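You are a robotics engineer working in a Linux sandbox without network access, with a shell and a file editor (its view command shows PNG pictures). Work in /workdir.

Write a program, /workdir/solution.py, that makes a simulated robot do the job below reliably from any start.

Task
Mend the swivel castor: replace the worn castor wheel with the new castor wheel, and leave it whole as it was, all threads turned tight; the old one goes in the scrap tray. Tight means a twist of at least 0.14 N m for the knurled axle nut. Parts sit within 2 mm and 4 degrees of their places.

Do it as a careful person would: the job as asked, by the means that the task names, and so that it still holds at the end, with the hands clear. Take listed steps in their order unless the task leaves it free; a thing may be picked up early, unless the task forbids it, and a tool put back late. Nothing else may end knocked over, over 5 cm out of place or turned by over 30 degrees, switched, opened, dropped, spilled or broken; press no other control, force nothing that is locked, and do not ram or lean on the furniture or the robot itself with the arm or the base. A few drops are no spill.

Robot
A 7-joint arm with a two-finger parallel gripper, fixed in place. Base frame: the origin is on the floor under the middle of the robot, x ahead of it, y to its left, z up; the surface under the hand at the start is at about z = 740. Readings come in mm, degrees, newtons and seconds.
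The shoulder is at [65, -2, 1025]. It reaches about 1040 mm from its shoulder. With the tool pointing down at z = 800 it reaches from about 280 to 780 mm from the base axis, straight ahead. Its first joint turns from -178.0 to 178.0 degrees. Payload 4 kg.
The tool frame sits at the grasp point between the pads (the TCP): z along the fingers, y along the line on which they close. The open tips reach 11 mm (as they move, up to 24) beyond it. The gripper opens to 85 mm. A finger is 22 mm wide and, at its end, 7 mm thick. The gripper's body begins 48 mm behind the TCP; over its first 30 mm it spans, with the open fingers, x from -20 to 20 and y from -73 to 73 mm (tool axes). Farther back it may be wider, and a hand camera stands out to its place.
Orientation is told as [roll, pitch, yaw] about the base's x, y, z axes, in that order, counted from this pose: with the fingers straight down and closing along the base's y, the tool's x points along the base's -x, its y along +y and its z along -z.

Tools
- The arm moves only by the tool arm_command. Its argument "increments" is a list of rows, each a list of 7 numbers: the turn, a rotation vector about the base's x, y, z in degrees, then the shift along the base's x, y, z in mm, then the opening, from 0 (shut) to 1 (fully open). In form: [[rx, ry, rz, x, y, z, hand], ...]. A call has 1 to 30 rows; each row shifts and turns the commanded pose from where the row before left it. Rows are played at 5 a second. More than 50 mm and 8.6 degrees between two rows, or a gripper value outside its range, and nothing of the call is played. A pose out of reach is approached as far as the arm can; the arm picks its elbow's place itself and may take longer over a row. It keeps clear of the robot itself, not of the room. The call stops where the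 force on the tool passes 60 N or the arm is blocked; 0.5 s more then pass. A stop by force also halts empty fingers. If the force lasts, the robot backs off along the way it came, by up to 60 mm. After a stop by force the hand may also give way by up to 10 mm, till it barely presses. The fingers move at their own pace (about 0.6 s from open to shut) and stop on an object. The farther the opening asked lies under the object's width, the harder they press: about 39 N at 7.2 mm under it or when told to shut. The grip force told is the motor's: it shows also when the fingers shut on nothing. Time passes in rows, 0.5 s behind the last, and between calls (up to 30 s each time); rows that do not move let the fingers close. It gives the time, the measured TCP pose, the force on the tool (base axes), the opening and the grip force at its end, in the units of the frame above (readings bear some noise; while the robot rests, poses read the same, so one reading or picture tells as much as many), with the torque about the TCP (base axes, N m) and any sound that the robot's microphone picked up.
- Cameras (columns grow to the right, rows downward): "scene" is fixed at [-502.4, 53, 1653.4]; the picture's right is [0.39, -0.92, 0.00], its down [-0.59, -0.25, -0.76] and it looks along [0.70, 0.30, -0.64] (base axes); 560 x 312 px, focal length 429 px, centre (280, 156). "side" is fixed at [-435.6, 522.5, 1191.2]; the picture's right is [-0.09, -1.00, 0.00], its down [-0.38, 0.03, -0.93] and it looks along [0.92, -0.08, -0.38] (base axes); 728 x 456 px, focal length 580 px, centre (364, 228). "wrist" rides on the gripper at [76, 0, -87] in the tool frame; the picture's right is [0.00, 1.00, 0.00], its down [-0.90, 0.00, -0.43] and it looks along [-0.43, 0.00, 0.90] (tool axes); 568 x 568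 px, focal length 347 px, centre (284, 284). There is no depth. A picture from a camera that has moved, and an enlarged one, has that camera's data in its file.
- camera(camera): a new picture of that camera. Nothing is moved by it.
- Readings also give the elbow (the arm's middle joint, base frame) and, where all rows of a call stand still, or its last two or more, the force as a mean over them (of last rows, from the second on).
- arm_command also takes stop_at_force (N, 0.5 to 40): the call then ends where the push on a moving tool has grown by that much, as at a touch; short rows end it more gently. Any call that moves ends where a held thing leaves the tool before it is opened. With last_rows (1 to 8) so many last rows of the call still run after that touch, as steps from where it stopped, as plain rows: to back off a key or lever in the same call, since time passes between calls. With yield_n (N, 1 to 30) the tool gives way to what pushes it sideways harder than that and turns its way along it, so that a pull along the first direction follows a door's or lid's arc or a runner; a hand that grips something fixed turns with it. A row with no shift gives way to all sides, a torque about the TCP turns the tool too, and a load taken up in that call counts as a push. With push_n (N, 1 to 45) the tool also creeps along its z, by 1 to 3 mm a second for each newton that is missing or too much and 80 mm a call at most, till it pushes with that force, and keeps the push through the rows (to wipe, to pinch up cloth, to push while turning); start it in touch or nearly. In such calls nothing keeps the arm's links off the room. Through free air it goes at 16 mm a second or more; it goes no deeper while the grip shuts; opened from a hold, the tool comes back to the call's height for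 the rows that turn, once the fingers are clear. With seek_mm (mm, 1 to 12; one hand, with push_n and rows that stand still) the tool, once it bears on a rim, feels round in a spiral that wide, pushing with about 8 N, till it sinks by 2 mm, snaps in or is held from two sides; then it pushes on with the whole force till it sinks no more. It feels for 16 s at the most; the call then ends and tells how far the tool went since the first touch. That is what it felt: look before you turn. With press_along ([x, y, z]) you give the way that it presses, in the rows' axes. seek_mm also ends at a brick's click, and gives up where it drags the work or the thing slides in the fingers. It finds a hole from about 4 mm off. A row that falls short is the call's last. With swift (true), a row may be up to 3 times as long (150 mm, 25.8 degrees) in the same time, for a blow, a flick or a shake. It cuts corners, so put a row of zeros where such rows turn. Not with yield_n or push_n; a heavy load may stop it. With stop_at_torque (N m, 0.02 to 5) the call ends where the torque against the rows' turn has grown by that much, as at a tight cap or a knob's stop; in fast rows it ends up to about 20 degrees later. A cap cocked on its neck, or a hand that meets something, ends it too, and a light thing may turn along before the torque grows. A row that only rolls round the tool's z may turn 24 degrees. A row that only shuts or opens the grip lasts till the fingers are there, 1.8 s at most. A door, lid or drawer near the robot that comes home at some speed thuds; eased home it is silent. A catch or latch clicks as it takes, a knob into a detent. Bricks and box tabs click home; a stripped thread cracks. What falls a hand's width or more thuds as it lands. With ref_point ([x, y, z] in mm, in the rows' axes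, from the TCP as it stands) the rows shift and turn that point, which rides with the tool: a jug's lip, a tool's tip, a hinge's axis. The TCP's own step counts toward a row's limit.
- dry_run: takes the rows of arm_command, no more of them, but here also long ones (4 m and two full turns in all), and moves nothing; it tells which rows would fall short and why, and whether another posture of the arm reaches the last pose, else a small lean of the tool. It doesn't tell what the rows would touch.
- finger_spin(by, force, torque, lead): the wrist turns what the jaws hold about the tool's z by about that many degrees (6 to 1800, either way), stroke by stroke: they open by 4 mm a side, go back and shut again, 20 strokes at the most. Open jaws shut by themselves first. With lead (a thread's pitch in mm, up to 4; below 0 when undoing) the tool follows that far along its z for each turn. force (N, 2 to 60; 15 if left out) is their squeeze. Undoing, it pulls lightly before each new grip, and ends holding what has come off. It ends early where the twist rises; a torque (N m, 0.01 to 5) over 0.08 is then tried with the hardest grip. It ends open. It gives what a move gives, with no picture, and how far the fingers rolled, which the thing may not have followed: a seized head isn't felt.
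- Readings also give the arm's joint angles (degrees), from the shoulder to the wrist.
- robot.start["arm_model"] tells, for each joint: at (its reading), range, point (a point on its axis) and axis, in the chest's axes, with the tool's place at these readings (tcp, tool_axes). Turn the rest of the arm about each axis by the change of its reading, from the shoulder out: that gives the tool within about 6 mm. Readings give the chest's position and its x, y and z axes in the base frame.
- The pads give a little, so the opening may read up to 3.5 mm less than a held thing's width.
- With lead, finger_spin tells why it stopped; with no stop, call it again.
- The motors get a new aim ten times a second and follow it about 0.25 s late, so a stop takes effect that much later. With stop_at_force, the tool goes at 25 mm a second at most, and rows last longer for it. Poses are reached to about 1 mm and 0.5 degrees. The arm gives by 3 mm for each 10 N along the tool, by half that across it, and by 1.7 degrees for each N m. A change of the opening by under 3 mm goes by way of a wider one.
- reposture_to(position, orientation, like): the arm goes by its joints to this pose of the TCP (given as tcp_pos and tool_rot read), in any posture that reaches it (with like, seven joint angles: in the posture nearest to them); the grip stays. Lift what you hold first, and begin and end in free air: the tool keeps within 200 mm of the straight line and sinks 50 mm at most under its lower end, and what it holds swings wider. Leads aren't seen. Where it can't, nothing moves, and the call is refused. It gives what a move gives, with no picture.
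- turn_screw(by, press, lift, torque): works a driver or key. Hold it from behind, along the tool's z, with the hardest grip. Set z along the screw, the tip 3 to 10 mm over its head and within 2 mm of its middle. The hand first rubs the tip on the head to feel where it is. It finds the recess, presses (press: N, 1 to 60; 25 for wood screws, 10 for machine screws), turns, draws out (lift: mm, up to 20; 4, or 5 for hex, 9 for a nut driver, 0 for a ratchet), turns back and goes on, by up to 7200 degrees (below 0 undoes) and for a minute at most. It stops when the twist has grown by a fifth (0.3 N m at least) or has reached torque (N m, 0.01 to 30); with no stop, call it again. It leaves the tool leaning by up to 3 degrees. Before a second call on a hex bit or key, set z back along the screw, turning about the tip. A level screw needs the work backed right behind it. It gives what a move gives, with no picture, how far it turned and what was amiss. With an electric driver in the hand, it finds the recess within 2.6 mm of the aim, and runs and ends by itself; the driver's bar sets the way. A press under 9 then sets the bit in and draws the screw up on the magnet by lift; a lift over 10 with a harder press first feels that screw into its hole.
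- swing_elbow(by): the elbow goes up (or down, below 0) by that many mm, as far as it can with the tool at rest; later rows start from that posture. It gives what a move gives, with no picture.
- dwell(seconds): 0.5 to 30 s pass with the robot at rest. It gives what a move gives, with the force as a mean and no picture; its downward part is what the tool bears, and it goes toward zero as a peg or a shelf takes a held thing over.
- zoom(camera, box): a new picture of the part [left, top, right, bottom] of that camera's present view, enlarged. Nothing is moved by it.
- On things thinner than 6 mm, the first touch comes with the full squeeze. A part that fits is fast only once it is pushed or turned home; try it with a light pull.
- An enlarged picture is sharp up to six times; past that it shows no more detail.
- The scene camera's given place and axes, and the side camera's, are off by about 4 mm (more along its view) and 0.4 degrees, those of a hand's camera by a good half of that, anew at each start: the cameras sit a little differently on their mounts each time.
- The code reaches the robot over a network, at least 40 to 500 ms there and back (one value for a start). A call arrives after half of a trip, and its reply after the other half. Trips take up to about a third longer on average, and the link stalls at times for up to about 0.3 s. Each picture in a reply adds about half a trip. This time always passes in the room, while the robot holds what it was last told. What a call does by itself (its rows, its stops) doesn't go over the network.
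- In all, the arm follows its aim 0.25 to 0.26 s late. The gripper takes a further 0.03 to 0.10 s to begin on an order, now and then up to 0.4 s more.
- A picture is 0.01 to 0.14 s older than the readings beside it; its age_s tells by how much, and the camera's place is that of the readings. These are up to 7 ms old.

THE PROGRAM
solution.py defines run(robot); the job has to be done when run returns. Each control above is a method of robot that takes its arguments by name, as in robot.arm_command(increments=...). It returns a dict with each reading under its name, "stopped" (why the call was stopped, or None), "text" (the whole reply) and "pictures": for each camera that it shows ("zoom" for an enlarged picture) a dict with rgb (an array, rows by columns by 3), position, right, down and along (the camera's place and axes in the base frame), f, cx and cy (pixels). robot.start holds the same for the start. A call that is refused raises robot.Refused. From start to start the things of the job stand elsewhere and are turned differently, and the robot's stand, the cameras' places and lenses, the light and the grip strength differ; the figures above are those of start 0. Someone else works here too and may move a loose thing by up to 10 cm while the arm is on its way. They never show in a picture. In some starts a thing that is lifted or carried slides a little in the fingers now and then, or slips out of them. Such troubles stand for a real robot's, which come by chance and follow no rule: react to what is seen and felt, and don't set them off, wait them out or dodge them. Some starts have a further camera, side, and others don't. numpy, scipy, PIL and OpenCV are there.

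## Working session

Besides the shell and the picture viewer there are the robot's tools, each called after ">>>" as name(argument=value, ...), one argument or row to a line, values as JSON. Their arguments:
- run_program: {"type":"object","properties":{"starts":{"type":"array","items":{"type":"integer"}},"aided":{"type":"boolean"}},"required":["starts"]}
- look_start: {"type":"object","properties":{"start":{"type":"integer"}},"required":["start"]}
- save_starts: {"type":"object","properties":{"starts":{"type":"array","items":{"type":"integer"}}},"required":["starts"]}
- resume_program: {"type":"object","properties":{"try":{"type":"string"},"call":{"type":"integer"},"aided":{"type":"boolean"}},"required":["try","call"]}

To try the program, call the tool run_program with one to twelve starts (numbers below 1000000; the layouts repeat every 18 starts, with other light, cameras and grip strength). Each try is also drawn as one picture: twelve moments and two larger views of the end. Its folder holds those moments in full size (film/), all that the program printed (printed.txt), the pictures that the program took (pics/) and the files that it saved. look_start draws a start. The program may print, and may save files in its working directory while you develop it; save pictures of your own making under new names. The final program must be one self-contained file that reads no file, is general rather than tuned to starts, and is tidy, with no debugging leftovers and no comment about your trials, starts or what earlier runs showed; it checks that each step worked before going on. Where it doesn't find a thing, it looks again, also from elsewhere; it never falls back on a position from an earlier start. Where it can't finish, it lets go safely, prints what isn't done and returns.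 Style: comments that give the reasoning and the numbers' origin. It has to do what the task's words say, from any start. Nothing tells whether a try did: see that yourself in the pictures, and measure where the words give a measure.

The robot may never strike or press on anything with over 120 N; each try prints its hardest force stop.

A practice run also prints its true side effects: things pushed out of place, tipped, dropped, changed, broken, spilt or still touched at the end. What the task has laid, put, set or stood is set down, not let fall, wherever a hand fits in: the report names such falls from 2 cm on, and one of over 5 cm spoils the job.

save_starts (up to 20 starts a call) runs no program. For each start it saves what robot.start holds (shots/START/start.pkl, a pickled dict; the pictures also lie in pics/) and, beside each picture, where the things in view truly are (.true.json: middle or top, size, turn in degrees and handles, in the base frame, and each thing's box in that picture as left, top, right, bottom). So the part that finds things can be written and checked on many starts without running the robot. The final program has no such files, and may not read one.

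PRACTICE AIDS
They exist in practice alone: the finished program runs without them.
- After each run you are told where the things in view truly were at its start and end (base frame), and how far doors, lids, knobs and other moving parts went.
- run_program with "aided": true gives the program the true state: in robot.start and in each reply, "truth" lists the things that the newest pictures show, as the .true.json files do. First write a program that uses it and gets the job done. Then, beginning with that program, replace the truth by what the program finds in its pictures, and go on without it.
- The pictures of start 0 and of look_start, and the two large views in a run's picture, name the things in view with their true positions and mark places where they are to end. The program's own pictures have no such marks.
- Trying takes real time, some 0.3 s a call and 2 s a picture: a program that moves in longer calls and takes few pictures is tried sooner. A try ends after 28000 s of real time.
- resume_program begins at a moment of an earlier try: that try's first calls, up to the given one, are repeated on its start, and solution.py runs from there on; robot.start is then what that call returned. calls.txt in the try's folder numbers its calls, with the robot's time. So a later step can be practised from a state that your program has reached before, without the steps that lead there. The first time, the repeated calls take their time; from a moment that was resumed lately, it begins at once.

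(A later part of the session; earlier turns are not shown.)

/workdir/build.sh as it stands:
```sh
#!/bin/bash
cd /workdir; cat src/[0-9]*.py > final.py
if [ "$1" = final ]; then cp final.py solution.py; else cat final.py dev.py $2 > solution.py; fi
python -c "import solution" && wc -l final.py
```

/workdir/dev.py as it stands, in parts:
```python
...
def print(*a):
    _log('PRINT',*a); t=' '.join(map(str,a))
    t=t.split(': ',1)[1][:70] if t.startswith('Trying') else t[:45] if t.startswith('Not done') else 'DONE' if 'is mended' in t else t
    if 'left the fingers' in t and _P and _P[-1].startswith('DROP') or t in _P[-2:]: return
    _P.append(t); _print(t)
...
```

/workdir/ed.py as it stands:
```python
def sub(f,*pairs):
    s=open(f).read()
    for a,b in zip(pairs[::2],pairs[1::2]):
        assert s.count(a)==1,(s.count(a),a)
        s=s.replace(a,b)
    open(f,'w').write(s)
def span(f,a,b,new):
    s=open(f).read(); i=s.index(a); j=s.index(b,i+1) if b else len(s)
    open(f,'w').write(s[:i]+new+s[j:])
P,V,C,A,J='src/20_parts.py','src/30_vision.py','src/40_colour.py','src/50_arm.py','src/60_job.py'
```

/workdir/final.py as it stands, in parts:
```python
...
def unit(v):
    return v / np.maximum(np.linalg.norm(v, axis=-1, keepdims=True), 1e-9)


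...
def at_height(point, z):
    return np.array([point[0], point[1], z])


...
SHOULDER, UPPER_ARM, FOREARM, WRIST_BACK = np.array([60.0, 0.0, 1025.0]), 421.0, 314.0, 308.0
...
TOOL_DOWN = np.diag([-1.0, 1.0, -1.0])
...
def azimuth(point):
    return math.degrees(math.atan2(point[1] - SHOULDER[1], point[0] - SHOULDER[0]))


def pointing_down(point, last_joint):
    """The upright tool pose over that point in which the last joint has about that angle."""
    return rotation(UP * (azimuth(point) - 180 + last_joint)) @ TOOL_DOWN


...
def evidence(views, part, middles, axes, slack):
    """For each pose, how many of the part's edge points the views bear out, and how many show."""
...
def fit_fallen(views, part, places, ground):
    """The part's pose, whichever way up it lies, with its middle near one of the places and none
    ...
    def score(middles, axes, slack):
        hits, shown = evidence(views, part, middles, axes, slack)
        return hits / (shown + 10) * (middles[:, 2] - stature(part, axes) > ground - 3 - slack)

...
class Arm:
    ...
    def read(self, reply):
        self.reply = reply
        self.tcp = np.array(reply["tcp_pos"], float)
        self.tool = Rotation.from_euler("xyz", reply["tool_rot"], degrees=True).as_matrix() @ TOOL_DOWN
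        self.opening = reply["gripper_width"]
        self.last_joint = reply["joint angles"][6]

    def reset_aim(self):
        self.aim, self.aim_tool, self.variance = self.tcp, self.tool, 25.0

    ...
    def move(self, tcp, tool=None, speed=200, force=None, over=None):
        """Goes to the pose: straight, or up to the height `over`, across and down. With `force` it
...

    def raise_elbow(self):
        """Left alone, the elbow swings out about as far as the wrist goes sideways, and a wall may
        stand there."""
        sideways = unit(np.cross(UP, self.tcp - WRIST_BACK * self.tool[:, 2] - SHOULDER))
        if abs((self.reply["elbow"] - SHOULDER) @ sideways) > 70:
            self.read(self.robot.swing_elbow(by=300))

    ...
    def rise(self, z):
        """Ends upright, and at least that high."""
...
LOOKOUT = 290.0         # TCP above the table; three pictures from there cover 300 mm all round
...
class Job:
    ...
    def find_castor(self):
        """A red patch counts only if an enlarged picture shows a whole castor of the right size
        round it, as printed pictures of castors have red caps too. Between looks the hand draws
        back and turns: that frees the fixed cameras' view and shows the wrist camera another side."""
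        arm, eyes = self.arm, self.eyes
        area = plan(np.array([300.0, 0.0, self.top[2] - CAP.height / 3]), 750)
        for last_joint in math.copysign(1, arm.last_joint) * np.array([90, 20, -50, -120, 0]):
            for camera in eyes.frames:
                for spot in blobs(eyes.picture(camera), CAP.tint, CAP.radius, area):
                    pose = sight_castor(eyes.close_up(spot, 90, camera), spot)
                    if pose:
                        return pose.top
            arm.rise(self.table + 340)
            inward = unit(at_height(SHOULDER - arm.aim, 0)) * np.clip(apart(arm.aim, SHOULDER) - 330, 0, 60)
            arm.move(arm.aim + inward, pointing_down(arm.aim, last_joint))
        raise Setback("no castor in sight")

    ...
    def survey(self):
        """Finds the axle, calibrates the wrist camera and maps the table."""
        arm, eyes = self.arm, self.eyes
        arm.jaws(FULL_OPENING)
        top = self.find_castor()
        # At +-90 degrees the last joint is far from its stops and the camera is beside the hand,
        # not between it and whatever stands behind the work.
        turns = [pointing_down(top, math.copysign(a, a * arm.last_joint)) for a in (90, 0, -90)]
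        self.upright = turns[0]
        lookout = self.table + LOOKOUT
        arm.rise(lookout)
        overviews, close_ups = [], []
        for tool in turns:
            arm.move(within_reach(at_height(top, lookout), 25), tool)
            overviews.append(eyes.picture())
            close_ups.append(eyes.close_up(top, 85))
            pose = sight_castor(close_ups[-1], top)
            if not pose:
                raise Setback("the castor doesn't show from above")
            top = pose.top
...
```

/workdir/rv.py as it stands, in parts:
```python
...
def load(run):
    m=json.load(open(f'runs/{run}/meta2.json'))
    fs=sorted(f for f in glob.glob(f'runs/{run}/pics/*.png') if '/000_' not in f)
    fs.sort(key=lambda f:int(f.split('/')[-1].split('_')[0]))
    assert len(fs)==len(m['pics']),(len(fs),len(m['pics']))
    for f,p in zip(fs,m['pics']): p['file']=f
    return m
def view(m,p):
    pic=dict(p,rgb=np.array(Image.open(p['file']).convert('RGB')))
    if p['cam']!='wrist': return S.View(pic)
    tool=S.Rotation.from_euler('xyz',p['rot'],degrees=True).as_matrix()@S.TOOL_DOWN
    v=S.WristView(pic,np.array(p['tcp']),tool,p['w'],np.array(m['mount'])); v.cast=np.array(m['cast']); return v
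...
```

```bash
cd /workdir && grep -c raise_elbow runs/025_start2*/log.txt; grep -B1 -A1 raise_elbow runs/025_start201/log.txt | cut -c1-330 | head -60
```

```text
runs/025_start200/log.txt:3
runs/025_start201/log.txt:22
runs/025_start203/log.txt:4
runs/025_start204/log.txt:3
runs/025_start206/log.txt:5
runs/025_start207/log.txt:8
runs/025_start208/log.txt:6
runs/025_start209/log.txt:5
runs/025_start210/log.txt:25
runs/025_start211/log.txt:4
6 move<survey 8.1 [696.4, 7.4, 1029.8] [0.2, 0.1, 90.9] F [-0.3, 1.1, 1.0] Tz 0.0 w 85.4 0.1 j7 -73.8 E [405  83] 
7 raise_elbow<move<survey 10.1 [696.2, 6.9, 1030.2] [0.0, 0.0, 90.7] F [0.0, 1.0, 0.0] Tz 0.02 w 85.4 0.1 j7 -80.0 E [392  51] ['out of reach, approached as far as the arm can: row 1']
8 rest<picture<survey 11.3 [696.3, 6.9, 1030.0] [0.0, 0.0, 90.8] F [0.03, 0.0, 0.05] Tz 0.02 w 85.4 0.1 j7 -80.0 E [392  51] 
--
23 move<survey 29.4 [729.1, -0.8, 879.1] [-0.1, -0.1, -89.7] F [0.0, -1.0, 0.6] Tz -0.02 w 85.4 0.0 j7 105.1 E [426  75] 
24 raise_elbow<move<survey 30.6 [728.7, -0.8, 877.9] [-0.1, -0.1, -89.7] F [-0.1, -0.4, 0.3] Tz 0.0 w 85.4 0.1 j7 102.9 E [424  62] ['out of reach, approached as far as the arm can: row 1']
25 rest<close_up<survey 31.8 [728.8, -0.6, 877.9] [-0.1, -0.1, -89.7] F [0.05, 0.05, -0.04] Tz -0.02 w 85.4 0.1 j7 102.9 E [424  62] 
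--
27 move<survey 35.3 [729.5, 3.5, 877.6] [-0.3, -0.1, -179.6] F [0.1, 0.6, 0.1] Tz -0.01 w 85.4 0.1 j7 18.6 E [429  96] 
28 raise_elbow<move<survey 37.0 [729.6, 3.5, 877.5] [-0.2, -0.1, -179.4] F [-0.2, -0.7, 0.2] Tz -0.02 w 85.4 0.2 j7 12.8 E [427  62] ['out of reach, approached as far as the arm can: row 1']
29 rest<close_up<survey 38.3 [729.6, 3.7, 877.4] [-0.2, -0.1, -179.4] F [0.09, 0.01, -0.2] Tz 0.0 w 85.4 0.0 j7 12.8 E [427  62] 
--
31 move<survey 41.7 [729.4, 2.7, 878.0] [-0.2, -0.2, 90.5] F [0.0, 0.1, 0.1] Tz -0.01 w 85.4 0.1 j7 -71.2 E [426  94] 
32 raise_elbow<move<survey 43.4 [729.5, 2.6, 878.3] [-0.2, -0.3, 90.7] F [0.7, -0.1, -0.6] Tz -0.02 w 85.4 0.1 j7 -77.4 E [422  62] ['out of reach, approached as far as the arm can: row 1']
33 rest<close_up<survey 44.6 [729.4, 2.7, 878.1] [-0.1, -0.3, 90.7] F [-0.17, -0.02, -0.18] Tz 0.01 w 85.4 0.0 j7 -77.3 E [422  62] 
--
35 move<survey 46.1 [729.7, 77.6, 876.3] [0.0, 0.2, 90.3] F [0.6, 0.1, 0.3] Tz 0.01 w 85.4 0.0 j7 -81.7 E [419 116] 
36 raise_elbow<move<survey 47.7 [729.6, 78.3, 876.0] [0.0, 0.0, 90.4] F [-0.2, -0.4, 0.2] Tz 0.02 w 85.4 0.1 j7 -86.8 E [417  87] ['out of reach, approached as far as the arm can: row 1']
37 rest<close_up<survey 49.0 [729.5, 78.5, 876.1] [0.0, 0.0, 90.5] F [-0.19, -0.04, -0.2] Tz 0.01 w 85.4 0.0 j7 -86.8 E [417  87] 
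--
39 move<feel_cap<survey 54.7 [729.6, 2.5, 858.9] [0.0, -0.2, 90.5] F [-0.2, 0.1, 0.2] Tz 0.0 w 85.4 0.1 j7 -74.3 E [429  78] 
40 raise_elbow<move<feel_cap<survey 56.2 [729.7, 2.3, 859.0] [0.0, 0.0, 90.4] F [0.5, -1.1, 0.5] Tz -0.04 w 85.4 0.2 j7 -79.9 E [425  46] ['out of reach, approached as far as the arm can: row 1']
41 jaws<feel_cap<survey 58.2 [729.7, 2.4, 859.2] [0.0, 0.0, 90.4] F [-0.13, -0.07, -0.13] Tz -0.02 w 0.1 29.3 j7 -79.9 E [426  45] 
--
43 move<rise<survey 61.4 [729.0, 1.3, 875.5] [0.0, 0.0, 90.4] F [-0.2, -0.1, -0.6] Tz -0.03 w 0.1 30.2 j7 -75.4 E [427  72] 
44 raise_elbow<move<rise<survey 62.6 [729.3, 1.4, 875.3] [0.0, 0.0, 90.4] F [0.3, 0.2, 0.3] Tz 0.01 w 0.1 29.3 j7 -77.2 E [423  62] ['out of reach, approached as far as the arm can: row 1']
      castor 0.98 [729.84   0.22 825.53]
--
57 move<circle<examine<search<map_table<survey 85.1 [714.6, 40.2, 917.8] [-0.2, 0.0, -66.4] F [0.0, -0.4, 0.1] Tz 0.04 w 85.1 0.0 j7 125.2 E [407  97] 
58 raise_elbow<move<circle<examine<search<map_table<survey 86.7 [714.4, 40.2, 917.7] [-0.1, 0.0, -66.4] F [0.0, 0.6, -0.1] Tz 0.03 w 85.1 0.1 j7 119.1 E [405  63] ['out of reach, approached as far as the arm can: row 1']
59 rest<close_up<examine<search<map_table<survey 87.9 [714.4, 40.2, 917.8] [-0.1, 0.0, -66.4] F [-0.23, 0.33, 0.3] Tz 0.02 w 85.1 0.1 j7 119.1 E [405  63] 
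--
61 move<circle<examine<search<map_table<survey 91.8 [715.8, 41.3, 919.0] [-0.4, 0.0, -176.6] F [-0.4, -0.4, -1.3] Tz 0.0 w 85.1 0.0 j7 17.7 E [411 111] 
62 raise_elbow<move<circle<examine<search<map_table<survey 93.6 [716.1, 40.9, 919.5] [-0.3, 0.0, -176.4] F [-0.9, -0.2, 0.4] Tz -0.02 w 85.1 0.1 j7 10.3 E [404  70] ['out of reach, approached as far as the arm can: row 1']
63 rest<close_up<examine<search<map_table<survey 94.8 [716.0, 41.0, 919.1] [-0.3, 0.0, -176.4] F [-0.04, -0.1, -0.22] Tz 0.0 w 85.1 0.0 j7 10.4 E [406  72] 
--
66 move<circle<examine<search<map_table<survey 99.9 [716.2, 41.3, 919.0] [-0.2, 0.0, 74.0] F [-0.3, -0.9, 0.7] Tz -0.02 w 85.1 0.0 j7 -90.9 E [412 119] 
67 raise_elbow<move<circle<examine<search<map_table<survey 102.2 [716.3, 40.8, 919.1] [-0.2, 0.0, 73.9] F [0.1, 0.1, 0.7] Tz -0.03 w 85.1 0.1 j7 -103.3 E [402  50] ['out of reach, approached as far as the arm can: row 1']
68 rest<close_up<examine<search<map_table<survey 103.4 [716.4, 40.6, 919.1] [-0.2, 0.0, 73.9] F [-0.11, 0.23, 0.06] Tz -0.01 w 85.1 0.0 j7 -103.3 E [402  50] 
--
83 move<carry<set_down<take_off 131.6 [635.7, -64.8, 803.3] [-0.2, 0.3, 90.5] F [-0.5, 0.4, 0.0] Tz 0.01 w 33.8 36.7 j7 -55.7 E [402  88] 
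84 raise_elbow<move<carry<set_down<take_off 133.0 [635.5, -64.5, 803.3] [-0.1, 0.3, 90.5] F [0.4, -0.7, -0.3] Tz -0.01 w 33.8 36.8 j7 -60.7 E [393  61] ['out of reach, approached as far as the arm can: row 1']
85 rest<close_up<gauge<set_down<take_off 134.2 [635.5, -64.4, 803.3] [-0.1, 0.3, 90.5] F [-0.1, -0.19, -0.03] Tz -0.03 w 33.8 36.4 j7 -60.6 E [399  64] 
--
90 move<confirm<take_off 141.2 [637.0, -61.9, 807.8] [-0.2, 0.4, 90.6] F [0.4, 1.0, 0.1] Tz 0.01 w 49.8 0.1 j7 -55.2 E [399  97] 
91 raise_elbow<move<confirm<take_off 142.5 [636.8, -62.3, 807.3] [-0.1, 0.3, 90.5] F [0.2, -0.1, 0.1] Tz -0.02 w 49.8 0.1 j7 -61.0 E [394  67] ['out of reach, approached as far as the arm can: row 1']
92 rest<close_up<look<confirm<take_off 143.7 [636.9, -62.2, 807.3] [-0.1, 0.3, 90.5] F [-0.14, -0.13, -0.07] Tz -0.01 w 49.8 0.0 j7 -60.9 E [394  66] 
--
94 move<locate<take_off 146.6 [729.7, -0.3, 869.6] [0.0, -0.1, 90.5] F [0.71, 0.29, 0.4] Tz 0.02 w 40.0 0.1 j7 -73.7 E [427  77] 
95 raise_elbow<move<locate<take_off 148.2 [729.3, -0.2, 869.9] [0.2, -0.2, 90.5] F [0.0, -0.1, 0.2] Tz 0.01 w 40.0 0.0 j7 -78.8 E [425  50] ['out of reach, approached as far as the arm can: row 1']
96 rest<close_up<look<locate<take_off 149.4 [729.3, -0.1, 869.8] [0.2, -0.2, 90.5] F [-0.11, -0.15, -0.26] Tz -0.01 w 40.0 0.0 j7 -78.8 E [425  50] 
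--
109 move<carry<set_down<take_off 362.0 [625.0, 43.4, 803.4] [-0.2, 0.3, 90.6] F [0.4, -0.2, -0.2] Tz -0.01 w 22.8 37.1 j7 -48.7 E [381 248] 
110 raise_elbow<move<carry<set_down<take_off 365.5 [624.9, 42.5, 803.8] [-0.1, 0.3, 90.6] F [-0.8, -1.0, -0.8] Tz 0.02 w 22.8 36.7 j7 -85.7 E [374  53] ['out of reach, approached as far as the arm can: row 1']
111 rest<close_up<gauge<set_down<take_off 366.7 [625.0, 42.9, 803.7] [-0.1, 0.3, 90.6] F [0.13, -0.07, -0.25] Tz 0.0 w 22.8 37.1 j7 -85.7 E [369  56] 
--
117 move<confirm<take_off 375.3 [623.8, 41.7, 802.5] [-0.2, 0.3, 90.6] F [-0.7, -1.1, -0.6] Tz 0.03 w 39.7 0.0 j7 -68.4 E [370 135] 
118 raise_elbow<move<confirm<take_off 377.1 [624.0, 41.8, 802.8] [-0.2, 0.3, 90.6] F [-0.9, -0.3, -0.3] Tz 0.0 w 39.7 0.0 j7 -83.6 E [375  65] ['out of reach, approached as far as the arm can: row 1']
119 rest<close_up<look<confirm<take_off 378.4 [623.9, 41.8, 802.5] [-0.1, 0.3, 90.6] F [-0.1, 0.22, 0.09] Tz -0.03 w 39.7 0.0 j7 -83.5 E [375  65] 
--
```

>>> save_starts(
  starts=[201,210],
)

```text
shots/201: start.pkl, pics/000_scene.true.json, pics/000_wrist.true.json, pics/000_side.true.json
shots/210: start.pkl, pics/000_scene.true.json, pics/000_wrist.true.json, pics/000_side.true.json
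```

```bash
cd /workdir && python -c "
import pickle,glob
for s in (201,210,3,12,0):
    try: d=pickle.load(open(f'shots/{s}/start.pkl','rb'))
    except Exception as e: print(s,e); continue
    print(s,d['joint angles'],d['elbow'],d['tcp_pos'],d['chest position'],d['chest axes'])
    if s==201: print(d['arm_model'])
    else: print([j['range'] for j in d['arm_model']['joints']] if 'joints' in d['arm_model'] else '')
"; grep -v -E "rest|close_up|sight" runs/025_start201/log.txt | sed -n '60,140p' | awk '{print}' | sed -E 's/ F \[.*j7/ j7/' | cut -c1-200; ls runs | tr '\n' ' '
```

```text
201 [-133.6, -39.7, -77.6, 90.4, -39.0, 97.5, -126.5] [240.6, 207.2, 1344.2] [431.7, -42.1, 1072.4] [-0.0, -0.1, 1024.8] [[1.0, 0.0004, 0.0], [-0.0004, 1.0, 0.0], [0.0, 0.0, 1.0]]
{'at': [-133.58, -39.69, -77.65, 90.39, -39.05, 97.46, -126.52], 'range': [[-175.0, 175.0], [-126.0, 126.0], [-175.0, 175.0], [2.0, 145.0], [-175.0, 175.0], [-117.0, 117.0], [-175.0, 175.0]], 'point': [[60.0, 0.0, -128.4], [56.1, 3.7, 0.0], [144.1, 105.4, 161.9], [241.0, 205.3, 319.8], [368.5, 41.9, 343.2], [431.3, -42.3, 357.1], [431.7, -42.3, 189.7]], 'axis': [[0.0, 0.0, 1.0], [0.7244, -0.6894, 0.0], [-0.4402, -0.4626, -0.7695], [0.6732, 0.3971, -0.6238], [-0.5911, 0.7958, -0.1313], [0.8027, 0.5964, 0.0009], [-0.0016, 0.0006, 1.0]], 'slides': [False, False, False, False, False, False, False], 'tcp': [431.9, -42.4, 47.6], 'tool_axes': [[-1.0, -0.0016, -0.0016], [-0.0016, 1.0, -0.0006], [0.0016, -0.0006, -1.0]]}
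210 [-139.8, -41.8, -85.0, 88.6, -41.8, 94.4, -127.4] [272.0, 189.3, 1333.3] [465.5, -53.1, 1044.3] [-0.1, -0.2, 1024.8] [[1.0, 0.0004, 0.0], [-0.0004, 1.0, 0.0], [0.0, 0.0, 1.0]]

3 [-34.0, 23.6, -64.7, 86.3, 21.4, 83.6, 148.8] [191.7, -100.3, 1412.9] [454.4, 68.9, 1070.2] [0.1, 0.0, 1024.8] [[1.0, 0.0004, 0.0], [-0.0004, 1.0, 0.0], [0.0, 0.0, 1.0]]

12 [-21.8, 33.2, -54.0, 80.5, 26.8, 79.6, 147.6] [266.8, -93.1, 1379.1] [525.7, 79.7, 1016.5] [0.2, -0.1, 1024.8] [[1.0, 0.0004, 0.0], [-0.0004, 1.0, 0.0], [0.0, 0.0, 1.0]]

0 [69.6, 17.6, -0.8, 85.1, 0.3, 77.3, 109.5] [111.2, 119.2, 1428.6] [205.6, 408.8, 1047.3] [0.2, 0.0, 1024.8] [[1.0, 0.0, 0.0], [0.0, 1.0, 0.0], [0.0, 0.0, 1.0]]

46 move<circle<search<map_table<survey 69.2 [697.2, -0.3, 1028.9] [-0.1, -0.1, 70.2] j7 -96.5 E [397  65] 
49 picture<search<map_table<survey camera {'camera': 'wrist'}
50 move<circle<search<map_table<survey 75.5 [698.2, -0.9, 1029.7] [-0.1, -0.1, -179.7] j7 10.7 E [394  47] 
52 picture<search<map_table<survey camera {'camera': 'wrist'}
53 move<circle<search<map_table<survey 80.8 [698.8, -0.3, 1030.1] [0.2, 0.0, -69.9] j7 121.0 E [393  51] 
56 picture<search<map_table<survey camera {'camera': 'wrist'}
57 move<circle<examine<search<map_table<survey 85.1 [714.6, 40.2, 917.8] [-0.2, 0.0, -66.4] j7 125.2 E [407  97] 
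58 raise_elbow<move<circle<examine<search<map_table<survey 86.7 [714.4, 40.2, 917.7] [-0.1, 0.0, -66.4] j7 119.1 E [405  63] ['out of reach, approached as far as the arm can: row 1']
61 move<circle<examine<search<map_table<survey 91.8 [715.8, 41.3, 919.0] [-0.4, 0.0, -176.6] j7 17.7 E [411 111] 
62 raise_elbow<move<circle<examine<search<map_table<survey 93.6 [716.1, 40.9, 919.5] [-0.3, 0.0, -176.4] j7 10.3 E [404  70] ['out of reach, approached as far as the arm can: row 1']
66 move<circle<examine<search<map_table<survey 99.9 [716.2, 41.3, 919.0] [-0.2, 0.0, 74.0] j7 -90.9 E [412 119] 
67 raise_elbow<move<circle<examine<search<map_table<survey 102.2 [716.3, 40.8, 919.1] [-0.2, 0.0, 73.9] j7 -103.3 E [402  50] ['out of reach, approached as far as the arm can: row 1']
      fallen new wheel sup 0.77 [665.32 131.73 753.27] tilt 1 | truth [665.0, 132.0, 754.0] 0 34s
70 move<locate<take_off 114.6 [732.0, -1.8, 876.3] [0.0, -0.1, 90.5] j7 -79.3 E [422  45] 
74 move<approach<pick<take_off 119.4 [730.5, -0.8, 854.5] [0.0, -0.1, 90.5] j7 -75.6 E [428  68] 
78 move<approach<pick<take_off 124.0 [730.0, 0.7, 833.3] [0.0, -0.1, 90.4] j7 -72.4 E [430  86] 
79 move<settle<pick<take_off 125.0 [730.7, -0.6, 833.6] [0.0, -0.1, 90.4] j7 -72.4 E [436  86] 
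80 move<settle<pick<take_off 125.9 [730.0, 0.8, 833.4] [0.0, -0.1, 91.0] j7 -71.9 E [431  85] 
81 jaws<seize<pick<take_off 127.4 [729.7, 0.5, 834.1] [0.0, -0.1, 90.9] j7 -71.9 E [431  86] 
82 move<pick<take_off 129.1 [729.7, -0.7, 854.5] [0.0, -0.1, 90.9] j7 -72.2 E [432  84] ['heard: pop']
83 move<carry<set_down<take_off 131.6 [635.7, -64.8, 803.3] [-0.2, 0.3, 90.5] j7 -55.7 E [402  88] 
84 raise_elbow<move<carry<set_down<take_off 133.0 [635.5, -64.5, 803.3] [-0.1, 0.3, 90.5] j7 -60.7 E [393  61] ['out of reach, approached as far as the arm can: row 1']
87 move<set_down<take_off 136.8 [635.0, -63.8, 770.3] [-0.1, 0.4, 90.5] j7 -54.2 E [411  90] 
88 move<set_down<take_off 138.5 [635.8, -63.7, 766.2] [-0.1, 0.3, 90.5] j7 -54.0 E [414  90] ["stopped in row 5: the force on the tool changed by as much as was asked; the commanded pose now lies on t
89 jaws<release<set_down<take_off 140.1 [635.8, -63.7, 766.3] [-0.1, 0.4, 90.5] j7 -54.0 E [414  90] 
90 move<confirm<take_off 141.2 [637.0, -61.9, 807.8] [-0.2, 0.4, 90.6] j7 -55.2 E [399  97] 
91 raise_elbow<move<confirm<take_off 142.5 [636.8, -62.3, 807.3] [-0.1, 0.3, 90.5] j7 -61.0 E [394  67] ['out of reach, approached as far as the arm can: row 1']
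94 move<locate<take_off 146.6 [729.7, -0.3, 869.6] [0.0, -0.1, 90.5] j7 -73.7 E [427  77] 
95 raise_elbow<move<locate<take_off 148.2 [729.3, -0.2, 869.9] [0.2, -0.2, 90.5] j7 -78.8 E [425  50] ['out of reach, approached as far as the arm can: row 1']
98 move<approach<pick<take_off 151.7 [729.6, -0.5, 849.2] [0.2, -0.2, 90.5] j7 -76.0 E [429  64] 
101 move<approach<pick<take_off 155.1 [729.5, 0.5, 833.7] [0.2, -0.2, 90.5] j7 -73.2 E [436  81] 
102 move<settle<pick<take_off 156.0 [729.9, -0.5, 833.9] [0.1, -0.2, 90.5] j7 -73.2 E [432  83] 
103 move<settle<pick<take_off 157.1 [730.2, 0.2, 833.6] [0.1, -0.1, 90.5] j7 -73.2 E [432  78] 
104 spin<unscrew<pick<take_off 233.4 [730.0, 0.2, 836.5] [-0.2, 0.4, -40.1] j7 161.6 E [439 111] ['fingers rolled: -950.0', 'strokes: 6']
105 spin<unscrew<pick<take_off 301.2 [730.3, 0.3, 838.7] [-0.4, 0.0, -49.8] j7 153.6 E [441 123] ['fingers rolled: -710.0', 'strokes: 5']
106 spin<unscrew<pick<take_off 351.8 [729.9, 1.2, 844.9] [-0.1, -0.4, -49.7] j7 154.1 E [440 124] ['fingers rolled: -540.0', 'strokes: 4', 'stopped: it has come off its thread and is still held']
107 jaws<seize<pick<take_off 353.1 [729.9, 1.1, 844.7] [-0.1, -0.4, -49.7] j7 154.1 E [440 128] 
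108 move<pick<take_off 359.4 [729.9, 1.3, 853.4] [0.2, -0.2, 90.5] j7 -64.6 E [446 132] 
109 move<carry<set_down<take_off 362.0 [625.0, 43.4, 803.4] [-0.2, 0.3, 90.6] j7 -48.7 E [381 248] 
110 raise_elbow<move<carry<set_down<take_off 365.5 [624.9, 42.5, 803.8] [-0.1, 0.3, 90.6] j7 -85.7 E [374  53] ['out of reach, approached as far as the arm can: row 1']
114 move<set_down<take_off 370.8 [623.4, 42.2, 768.1] [-0.1, 0.3, 90.6] j7 -75.7 E [384  96] 
115 move<set_down<take_off 372.6 [624.2, 42.1, 764.2] [-0.1, 0.3, 90.7] j7 -71.6 E [385 116] ["stopped in row 5: the force on the tool changed by as much as was asked; the commanded pose now lies on t
116 jaws<release<set_down<take_off 374.4 [624.1, 42.1, 764.2] [-0.2, 0.3, 90.6] j7 -71.6 E [385 116] 
117 move<confirm<take_off 375.3 [623.8, 41.7, 802.5] [-0.2, 0.3, 90.6] j7 -68.4 E [370 135] 
118 raise_elbow<move<confirm<take_off 377.1 [624.0, 41.8, 802.8] [-0.2, 0.3, 90.6] j7 -83.6 E [375  65] ['out of reach, approached as far as the arm can: row 1']
122 move<locate<take_off 382.6 [730.3, 2.4, 858.6] [0.0, -0.1, 90.7] j7 -73.8 E [432  79] 
123 raise_elbow<move<locate<take_off 384.2 [731.3, 2.7, 858.7] [0.0, -0.1, 90.6] j7 -79.3 E [427  49] ['out of reach, approached as far as the arm can: row 1']
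126 move<approach<pick<take_off 387.8 [730.0, 0.5, 836.3] [0.1, -0.1, 90.7] j7 -75.5 E [430  66] 
130 move<approach<pick<take_off 392.2 [729.9, -0.7, 825.7] [0.0, -0.1, 90.6] j7 -73.0 E [434  80] 
131 move<settle<pick<take_off 393.1 [729.3, 0.2, 825.5] [0.0, -0.1, 90.6] j7 -73.0 E [433  79] 
132 move<settle<pick<take_off 394.0 [729.7, -0.7, 824.3] [0.0, -0.1, 90.6] j7 -73.0 E [434  79] 
133 move<settle<pick<take_off 395.0 [730.7, 0.2, 824.9] [0.0, -0.1, 90.6] j7 -73.2 E [434  84] 
134 jaws<seize<pick<take_off 396.5 [730.7, 0.1, 824.8] [0.0, -0.1, 90.6] j7 -73.2 E [434  84] 
135 move<pick<take_off 398.6 [730.7, -0.4, 859.0] [0.0, -0.1, 90.6] j7 -73.9 E [431  74] 
136 move<carry<set_down<take_off 401.8 [621.1, -147.2, 804.4] [0.2, 0.0, 90.6] j7 -45.7 E [414  46] 
137 raise_elbow<move<carry<set_down<take_off 402.8 [621.9, -147.1, 804.0] [0.3, 0.1, 90.6] j7 -45.7 E [414  44] ['out of reach, approached as far as the arm can: row 1']
140 move<set_down<take_off 406.7 [622.8, -148.3, 770.1] [0.3, 0.1, 90.6] j7 -44.3 E [428  42] 
141 move<set_down<take_off 408.5 [621.8, -147.7, 766.9] [0.3, 0.1, 90.7] j7 -44.0 E [427  47] ["stopped in row 5: the force on the tool changed by as much as was asked; the commanded pose now lies on 
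142 jaws<release<set_down<take_off 410.0 [621.8, -147.8, 766.9] [0.3, 0.1, 90.6] j7 -44.0 E [427  47] 
143 move<confirm<take_off 410.9 [621.2, -148.8, 800.4] [0.2, 0.1, 90.7] j7 -44.6 E [418  50] 
144 raise_elbow<move<confirm<take_off 411.9 [621.2, -149.3, 800.6] [0.3, 0.1, 90.6] j7 -44.7 E [417  48] ['out of reach, approached as far as the arm can: row 1']
147 move<locate<take_off 416.5 [731.9, 0.2, 859.6] [0.1, 0.1, 90.7] j7 -71.5 E [432  90] 
148 raise_elbow<move<locate<take_off 418.3 [731.8, -0.1, 859.9] [0.0, 0.1, 90.7] j7 -79.3 E [426  48] ['out of reach, approached as far as the arm can: row 1']
149 move<approach<locate<take_off 419.4 [730.8, 0.8, 854.8] [0.0, 0.1, 90.7] j7 -77.9 E [426  55] 
153 move<approach<pick<take_off 424.4 [728.9, -0.2, 834.6] [0.0, 0.1, 90.8] j7 -73.7 E [431  79] 
156 move<approach<pick<take_off 427.7 [730.2, 1.3, 821.7] [0.1, 0.1, 90.7] j7 -72.4 E [437  87] 
157 move<settle<pick<take_off 428.6 [729.5, -0.5, 821.7] [0.0, 0.1, 90.7] j7 -72.2 E [434  86] 
158 move<settle<pick<take_off 429.6 [729.5, -0.4, 821.7] [0.0, 0.1, 90.7] j7 -72.2 E [434  86] 
159 move<settle<pick<take_off 430.5 [729.4, 0.6, 821.2] [-0.1, -0.1, 90.4] j7 -72.4 E [435  86] 
160 jaws<seize<pick<take_off 432.0 [729.5, 0.5, 821.5] [-0.2, -0.1, 90.4] j7 -72.4 E [432  86] 
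161 move<pick<take_off 434.3 [729.7, 1.0, 857.7] [-0.2, 0.0, 90.4] j7 -73.2 E [427  84] 
162 move<carry<set_down<take_off 437.1 [594.4, -11.7, 807.9] [-0.2, -0.1, 90.3] j7 -57.9 E [366 122] 
163 raise_elbow<move<carry<set_down<take_off 438.7 [594.5, -11.3, 808.1] [-0.1, -0.1, 90.4] j7 -69.9 E [360  66] ['out of reach, approached as far as the arm can: row 1']
166 move<set_down<take_off 442.8 [593.4, -10.2, 773.8] [-0.1, -0.1, 90.4] j7 -60.7 E [376 103] 
167 move<set_down<take_off 444.6 [594.6, -11.7, 769.8] [-0.2, -0.1, 90.4] j7 -56.3 E [382 122] ["stopped in row 6: the force on the tool changed by as much as was asked; the commanded pose now lies on
168 jaws<release<set_down<take_off 446.2 [594.6, -11.6, 769.8] [-0.2, -0.1, 90.4] j7 -56.3 E [382 122] 
169 move<confirm<take_off 447.1 [592.8, -12.3, 802.9] [-0.2, -0.1, 90.4] j7 -57.1 E [369 124] 
170 raise_elbow<move<confirm<take_off 448.7 [593.3, -12.3, 803.3] [-0.1, -0.1, 90.4] j7 -69.7 E [366  65] ['out of reach, approached as far as the arm can: row 1']
173 move<locate<scrap 453.2 [729.1, 1.6, 860.0] [-0.1, -0.1, 90.8] j7 -73.1 E [427  82] 
174 raise_elbow<move<locate<scrap 454.8 [729.2, 1.8, 860.2] [0.0, -0.1, 90.9] j7 -78.9 E [424  53] ['out of reach, approached as far as the arm can: row 1']
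175 move<approach<locate<scrap 456.2 [730.5, 0.3, 847.0] [0.0, -0.1, 90.8] j7 -77.0 E [430  60] 
002_start3 003_start4 004_start4 005_start4 006_start4 007_start4 008_start4 009_start4 010_start14 010_start2 011_start0 011_start1 011_start14 011_start5 011_start7 011_start8 013_start0 013_start1 013_start14 013_start8 014_start0 014_start1 014_start10 014_start11 014_start12 014_start13 014_start14 014_start3 014_start4 014_start6 014_start8 014_start9 015_start6 016_start6 017_start10 017_start13 017_start15 017_start16 017_start17 017_start2 017_start5 017_start6 017_start7 018_start2 019_start2 020_start100 020_start101 020_start102 020_start103 020_start104 020_start105 020_start106 020_start107 020_start108 020_start109 020_start110 020_start111 021_start6 022_start6 023_start6 024_start6 025_start200 025_start201 025_start202 025_start203 025_start204 025_start205 025_start206 025_start207 025_start208 025_start209 025_start210 025_start211 
```

>>> save_starts(
  starts=[300,301,302,303,304,305,306,307,308,309,310,311,312,313,314,315,316,317,318,319],
)

```text
shots/300: start.pkl, pics/000_scene.true.json, pics/000_wrist.true.json, pics/000_side.true.json
shots/301: start.pkl, pics/000_scene.true.json, pics/000_wrist.true.json, pics/000_side.true.json
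shots/302: start.pkl, pics/000_scene.true.json, pics/000_wrist.true.json, pics/000_side.true.json
shots/303: start.pkl, pics/000_scene.true.json, pics/000_wrist.true.json, pics/000_side.true.json
shots/304: start.pkl, pics/000_scene.true.json, pics/000_wrist.true.json, pics/000_side.true.json
shots/305: start.pkl, pics/000_scene.true.json, pics/000_wrist.true.json, pics/000_side.true.json
shots/306: start.pkl, pics/000_scene.true.json, pics/000_wrist.true.json, pics/000_side.true.json
shots/307: start.pkl, pics/000_scene.true.json, pics/000_wrist.true.json, pics/000_side.true.json
shots/308: start.pkl, pics/000_scene.true.json, pics/000_wrist.true.json, pics/000_side.true.json
shots/309: start.pkl, pics/000_scene.true.json, pics/000_wrist.true.json, pics/000_side.true.json
shots/310: start.pkl, pics/000_scene.true.json, pics/000_wrist.true.json, pics/000_side.true.json
shots/311: start.pkl, pics/000_scene.true.json, pics/000_wrist.true.json, pics/000_side.true.json
shots/312: start.pkl, pics/000_scene.true.json, pics/000_wrist.true.json, pics/000_side.true.json
shots/313: start.pkl, pics/000_scene.true.json, pics/000_wrist.true.json, pics/000_side.true.json
shots/314: start.pkl, pics/000_scene.true.json, pics/000_wrist.true.json, pics/000_side.true.json
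shots/315: start.pkl, pics/000_scene.true.json, pics/000_wrist.true.json, pics/000_side.true.json
shots/316: start.pkl, pics/000_scene.true.json, pics/000_wrist.true.json, pics/000_side.true.json
shots/317: start.pkl, pics/000_scene.true.json, pics/000_wrist.true.json, pics/000_side.true.json
shots/318: start.pkl, pics/000_scene.true.json, pics/000_wrist.true.json, pics/000_side.true.json
shots/319: start.pkl, pics/000_scene.true.json, pics/000_wrist.true.json, pics/000_side.true.json
```

```bash
cd /workdir && python -c "
import pickle,glob,json,os
for s in sorted(map(int,os.listdir('shots')),key=lambda s:(s%18,s)):
    d=pickle.load(open(f'shots/{s}/start.pkl','rb'))
    T={}
    for f in glob.glob(f'shots/{s}/pics/*.true.json'):
        j=json.load(open(f)); j=j if isinstance(j,list) else j.get('things',j)
        for t in j: T[t['name']]=t
    g=lambda n:[int(v) for v in (T[n].get('centre') or T[n].get('top'))[:2]] if n in T else None
    print(s%18,s,[int(a) for a in d['joint angles']],[int(a) for a in d['tcp_pos']],g('hub cap'),g('castor scrap'),g('new castor wheel'))
"
```

```text
0 0 [69, 17, 0, 85, 0, 77, 109] [205, 408, 1047] [300, 480] [507, 436] [143, 557]
0 306 [93, 8, -1, 87, 0, 83, 85] [30, 375, 1094] [300, 480] [507, 436] [143, 557]
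0 1008 [96, 9, -1, 85, 0, 85, 82] [8, 376, 1105] [300, 480] [507, 436] [143, 557]
1 1 [14, 14, -22, 79, 5, 87, 142] [406, 215, 1109] [680, -50] [723, -283] [690, 96]
1 307 [6, 14, -29, 79, 7, 87, 144] [417, 193, 1111] [680, -50] [723, -283] [690, 96]
1 1009 [-41, 25, -64, 91, 23, 78, 154] [459, 18, 1036] [680, -50] [723, -283] [690, 96]
2 2 [-26, 22, -63, 78, 19, 91, 145] [446, 109, 1119] [530, 0] [570, -200] [412, -46]
2 308 [-20, 13, 25, 78, -5, 89, -134] [380, -259, 1119] [530, 0] [570, -200] [412, -46]
2 1010 [38, 26, -1, 71, 0, 82, 139] [441, 317, 1050] [530, 0] [570, -200] [412, -46]
3 3 [-34, 23, -64, 86, 21, 83, 148] [454, 68, 1070] [730, 0] [749, -172] [665, 132]
3 201 [-133, -39, -77, 90, -39, 97, -126] [431, -42, 1072] [730, 0] [749, -172] [665, 132]
3 309 [-13, 14, 32, 79, -7, 87, -135] [393, -247, 1108] [730, 0] [749, -172] [665, 132]
3 1011 [14, 14, 32, 84, -7, 84, -162] [463, -66, 1089] [730, 0] [749, -172] [665, 132]
4 4 [-21, 23, -62, 87, 21, 81, 138] [436, 143, 1059] [580, 50] [561, -136] [476, 232]
4 310 [44, 14, -4, 83, 1, 81, 131] [339, 310, 1077] [580, 50] [561, -136] [476, 232]
4 1012 [46, 10, -5, 90, 1, 79, 128] [303, 300, 1068] [580, 50] [561, -136] [476, 231]
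5 5 [-8, 26, 35, 71, -15, 86, -138] [487, -241, 1069] [580, 0] [678, -230] [501, 125]
5 311 [53, 30, 102, 87, -29, 98, -133] [420, -56, 1117] [580, 0] [678, -230] [501, 125]
5 1013 [4, 14, 32, 91, -7, 76, -151] [439, -136, 1045] [580, 0] [678, -229] [501, 125]
6 6 [-33, 30, -79, 81, 29, 91, 136] [451, 97, 1095] [630, -50] [600, -264] [534, 93]
6 312 [-52, 4, 2, 99, 0, 75, -124] [253, -277, 1057] [630, -50] [600, -264] [534, 93]
6 1014 [17, 27, -23, 70, 10, 84, 140] [479, 256, 1063] [630, -50] [600, -264] [534, 93]
7 7 [28, 12, -13, 90, 3, 77, 137] [363, 252, 1057] [580, 0] [645, -256] [438, -3]
7 313 [3, 23, -35, 87, 14, 73, 139] [452, 204, 1011] [580, 0] [645, -256] [438, -3]
7 1015 [31, 27, -5, 78, 2, 75, 143] [464, 282, 1009] [580, 0] [645, -256] [438, -3]
8 8 [91, 21, -1, 81, 0, 77, 86] [37, 458, 1038] [410, 481] [615, 339] [309, 571]
8 314 [39, 9, -5, 86, 0, 84, 135] [334, 263, 1100] [410, 481] [615, 339] [309, 571]
8 1016 [83, 7, 0, 90, 0, 81, 96] [97, 363, 1088] [410, 481] [615, 339] [309, 571]
9 9 [-9, 13, 28, 80, -6, 88, -143] [411, -204, 1114] [580, 50] [638, -133] [567, 202]
9 315 [126, -40, 79, 83, 41, 101, 139] [460, -6, 1104] [580, 50] [638, -133] [568, 202]
9 1017 [-40, 2, 3, 94, 0, 83, -136] [300, -225, 1100] [580, 50] [638, -133] [567, 202]
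10 10 [1, 16, -33, 86, 8, 80, 144] [421, 183, 1070] [410, 481] [615, 363] [226, 527]
10 316 [45, 14, -3, 80, 0, 85, 131] [338, 311, 1095] [410, 481] [615, 363] [226, 527]
10 1000 [-12, 28, -47, 91, 21, 69, 141] [474, 140, 983] [410, 481] [615, 363] [226, 527]
11 11 [18, 27, -20, 74, 9, 80, 141] [482, 251, 1038] [630, 0] [659, -221] [619, 137]
11 317 [-48, 2, 2, 90, 0, 86, -128] [272, -259, 1116] [630, 0] [659, -221] [619, 137]
11 1001 [-20, 23, -64, 81, 21, 87, 137] [433, 153, 1094] [630, 0] [659, -221] [619, 137]
12 12 [-21, 33, -54, 80, 26, 79, 147] [525, 79, 1016] [680, -50] [649, -251] [642, 100]
12 210 [-139, -41, -85, 88, -41, 94, -127] [465, -53, 1044] [680, -50] [649, -251] [642, 100]
12 300 [125, -43, 82, 90, 43, 95, 138] [466, -12, 1058] [680, -50] [649, -251] [642, 100]
12 318 [0, 23, -39, 83, 14, 78, 139] [451, 198, 1042] [680, -50] [649, -251] [642, 100]
12 1002 [-32, 34, -66, 83, 31, 82, 145] [507, 49, 1028] [680, -50] [649, -251] [642, 100]
13 13 [52, 3, 0, 91, 0, 85, 127] [263, 268, 1109] [630, 50] [728, -164] [612, 202]
13 301 [-39, 2, 3, 97, 0, 79, -137] [303, -221, 1077] [630, 50] [728, -164] [612, 202]
13 319 [29, 20, -9, 72, 3, 87, 141] [428, 269, 1095] [630, 50] [727, -164] [612, 202]
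13 1003 [43, 15, 1, 78, 0, 86, 137] [372, 289, 1098] [630, 50] [727, -164] [612, 202]
14 14 [16, 19, 33, 80, -10, 83, -163] [499, -48, 1073] [630, -50] [682, -250] [643, 105]
14 302 [-48, 15, 1, 87, 0, 77, -129] [332, -318, 1050] [630, -50] [682, -250] [643, 105]
14 1004 [-21, 35, -54, 77, 28, 81, 147] [537, 78, 1017] [630, -50] [682, -250] [643, 105]
15 15 [12, 29, 44, 81, -20, 77, -147] [527, -121, 1010] [630, 50] [692, -189] [589, 210]
15 303 [42, 26, 0, 69, 0, 84, 137] [424, 339, 1065] [630, 50] [692, -189] [589, 210]
15 1005 [-38, 3, 3, 103, 0, 73, -137] [306, -218, 1045] [630, 50] [692, -189] [589, 210]
16 16 [31, 17, -9, 78, 2, 84, 139] [404, 266, 1089] [580, 50] [609, -152] [551, 188]
16 304 [50, 16, 0, 89, 0, 73, 128] [321, 329, 1030] [580, 50] [609, -152] [551, 188]
16 1006 [2, 28, 40, 78, -18, 79, -142] [512, -180, 1025] [580, 50] [609, -152] [551, 188]
17 17 [-19, 26, 28, 71, -12, 85, -133] [458, -292, 1062] [630, -50] [610, -261] [520, 66]
17 305 [0, 18, -37, 91, 11, 74, 141] [420, 186, 1032] [630, -50] [610, -261] [520, 66]
17 1007 [-28, 22, -65, 78, 20, 92, 145] [449, 99, 1119] [630, -50] [610, -261] [520, 66]
```

```bash
cd /workdir && cat > x1.py <<'E'
from rv import *
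import resource,time
m=load('025_start200')
i=[k for k,p in enumerate(m['pics']) if 'fallen' in p][0]
vs=[view(m,p) for p in m['pics'][i-2:i+1]]
t=time.process_time()
p=S.fit_fallen(vs,S.NEW,np.array(m['pics'][i]['fallen']['places']),740)
print(p,time.process_time()-t,resource.getrusage(resource.RUSAGE_SELF).ru_maxrss/1e3,'MB')
E
python x1.py
PYTHONPATH=. python - <<'E'
from ed import *
sub(V,'''        hits, shown = evidence(views, part, middles, axes, slack)
        return hits / (shown + 10) *''','''        hits, shown = np.hstack([evidence(views, part, middles[k:k + 500], axes[k:k + 500], slack)
                                 for k in range(0, len(axes), 500)])        # in lots, to spare memory
        return hits / (shown + 10) *''')
sub(A,'''    def raise_elbow(self):''','''    def unwind(self, tcp, last_joint):
        """Goes by the joints to an upright pose, with the shoulder facing it and the elbow up. The arm
        may start with its shoulder turned backwards, where its first joint has little travel left."""
        angles = Rotation.from_matrix(pointing_down(tcp, last_joint) @ TOOL_DOWN).as_euler("xyz", degrees=True)
        self.read(self.robot.reposture_to(position=tcp.tolist(), orientation=angles.tolist(),
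                                          like=[azimuth(tcp), 20, 0, 80, 0, 80, float(last_joint)]))
        self.reset_aim()

    def raise_elbow(self):''')
sub(J,'''            arm.move(arm.aim + inward, pointing_down(arm.aim, last_joint))''','''            arm.unwind(arm.aim + inward, last_joint)''',
'''        lookout = self.table + LOOKOUT
        arm.rise(lookout)
''','''        lookout = self.table + LOOKOUT
        arm.unwind(at_height(SHOULDER + 400 * unit(top - SHOULDER), lookout), math.copysign(90, arm.last_joint))
''')
E
./build.sh; python x1.py
```

```text
Pose(top=array([411.82, -46.18, 767.  ]), axis=array([0.  , 0.01, 1.  ]), support=np.float64(0.8073711167957823)) 7.587286998 617.172 MB
1402 final.py
Pose(top=array([411.93, -46.25, 767.05]), axis=array([ 0.01, -0.  ,  1.  ]), support=np.float64(0.8072329358024112)) 6.557937578000001 182.052 MB
```

```bash
cd /workdir && ./build.sh final
```

```text
1402 final.py
```

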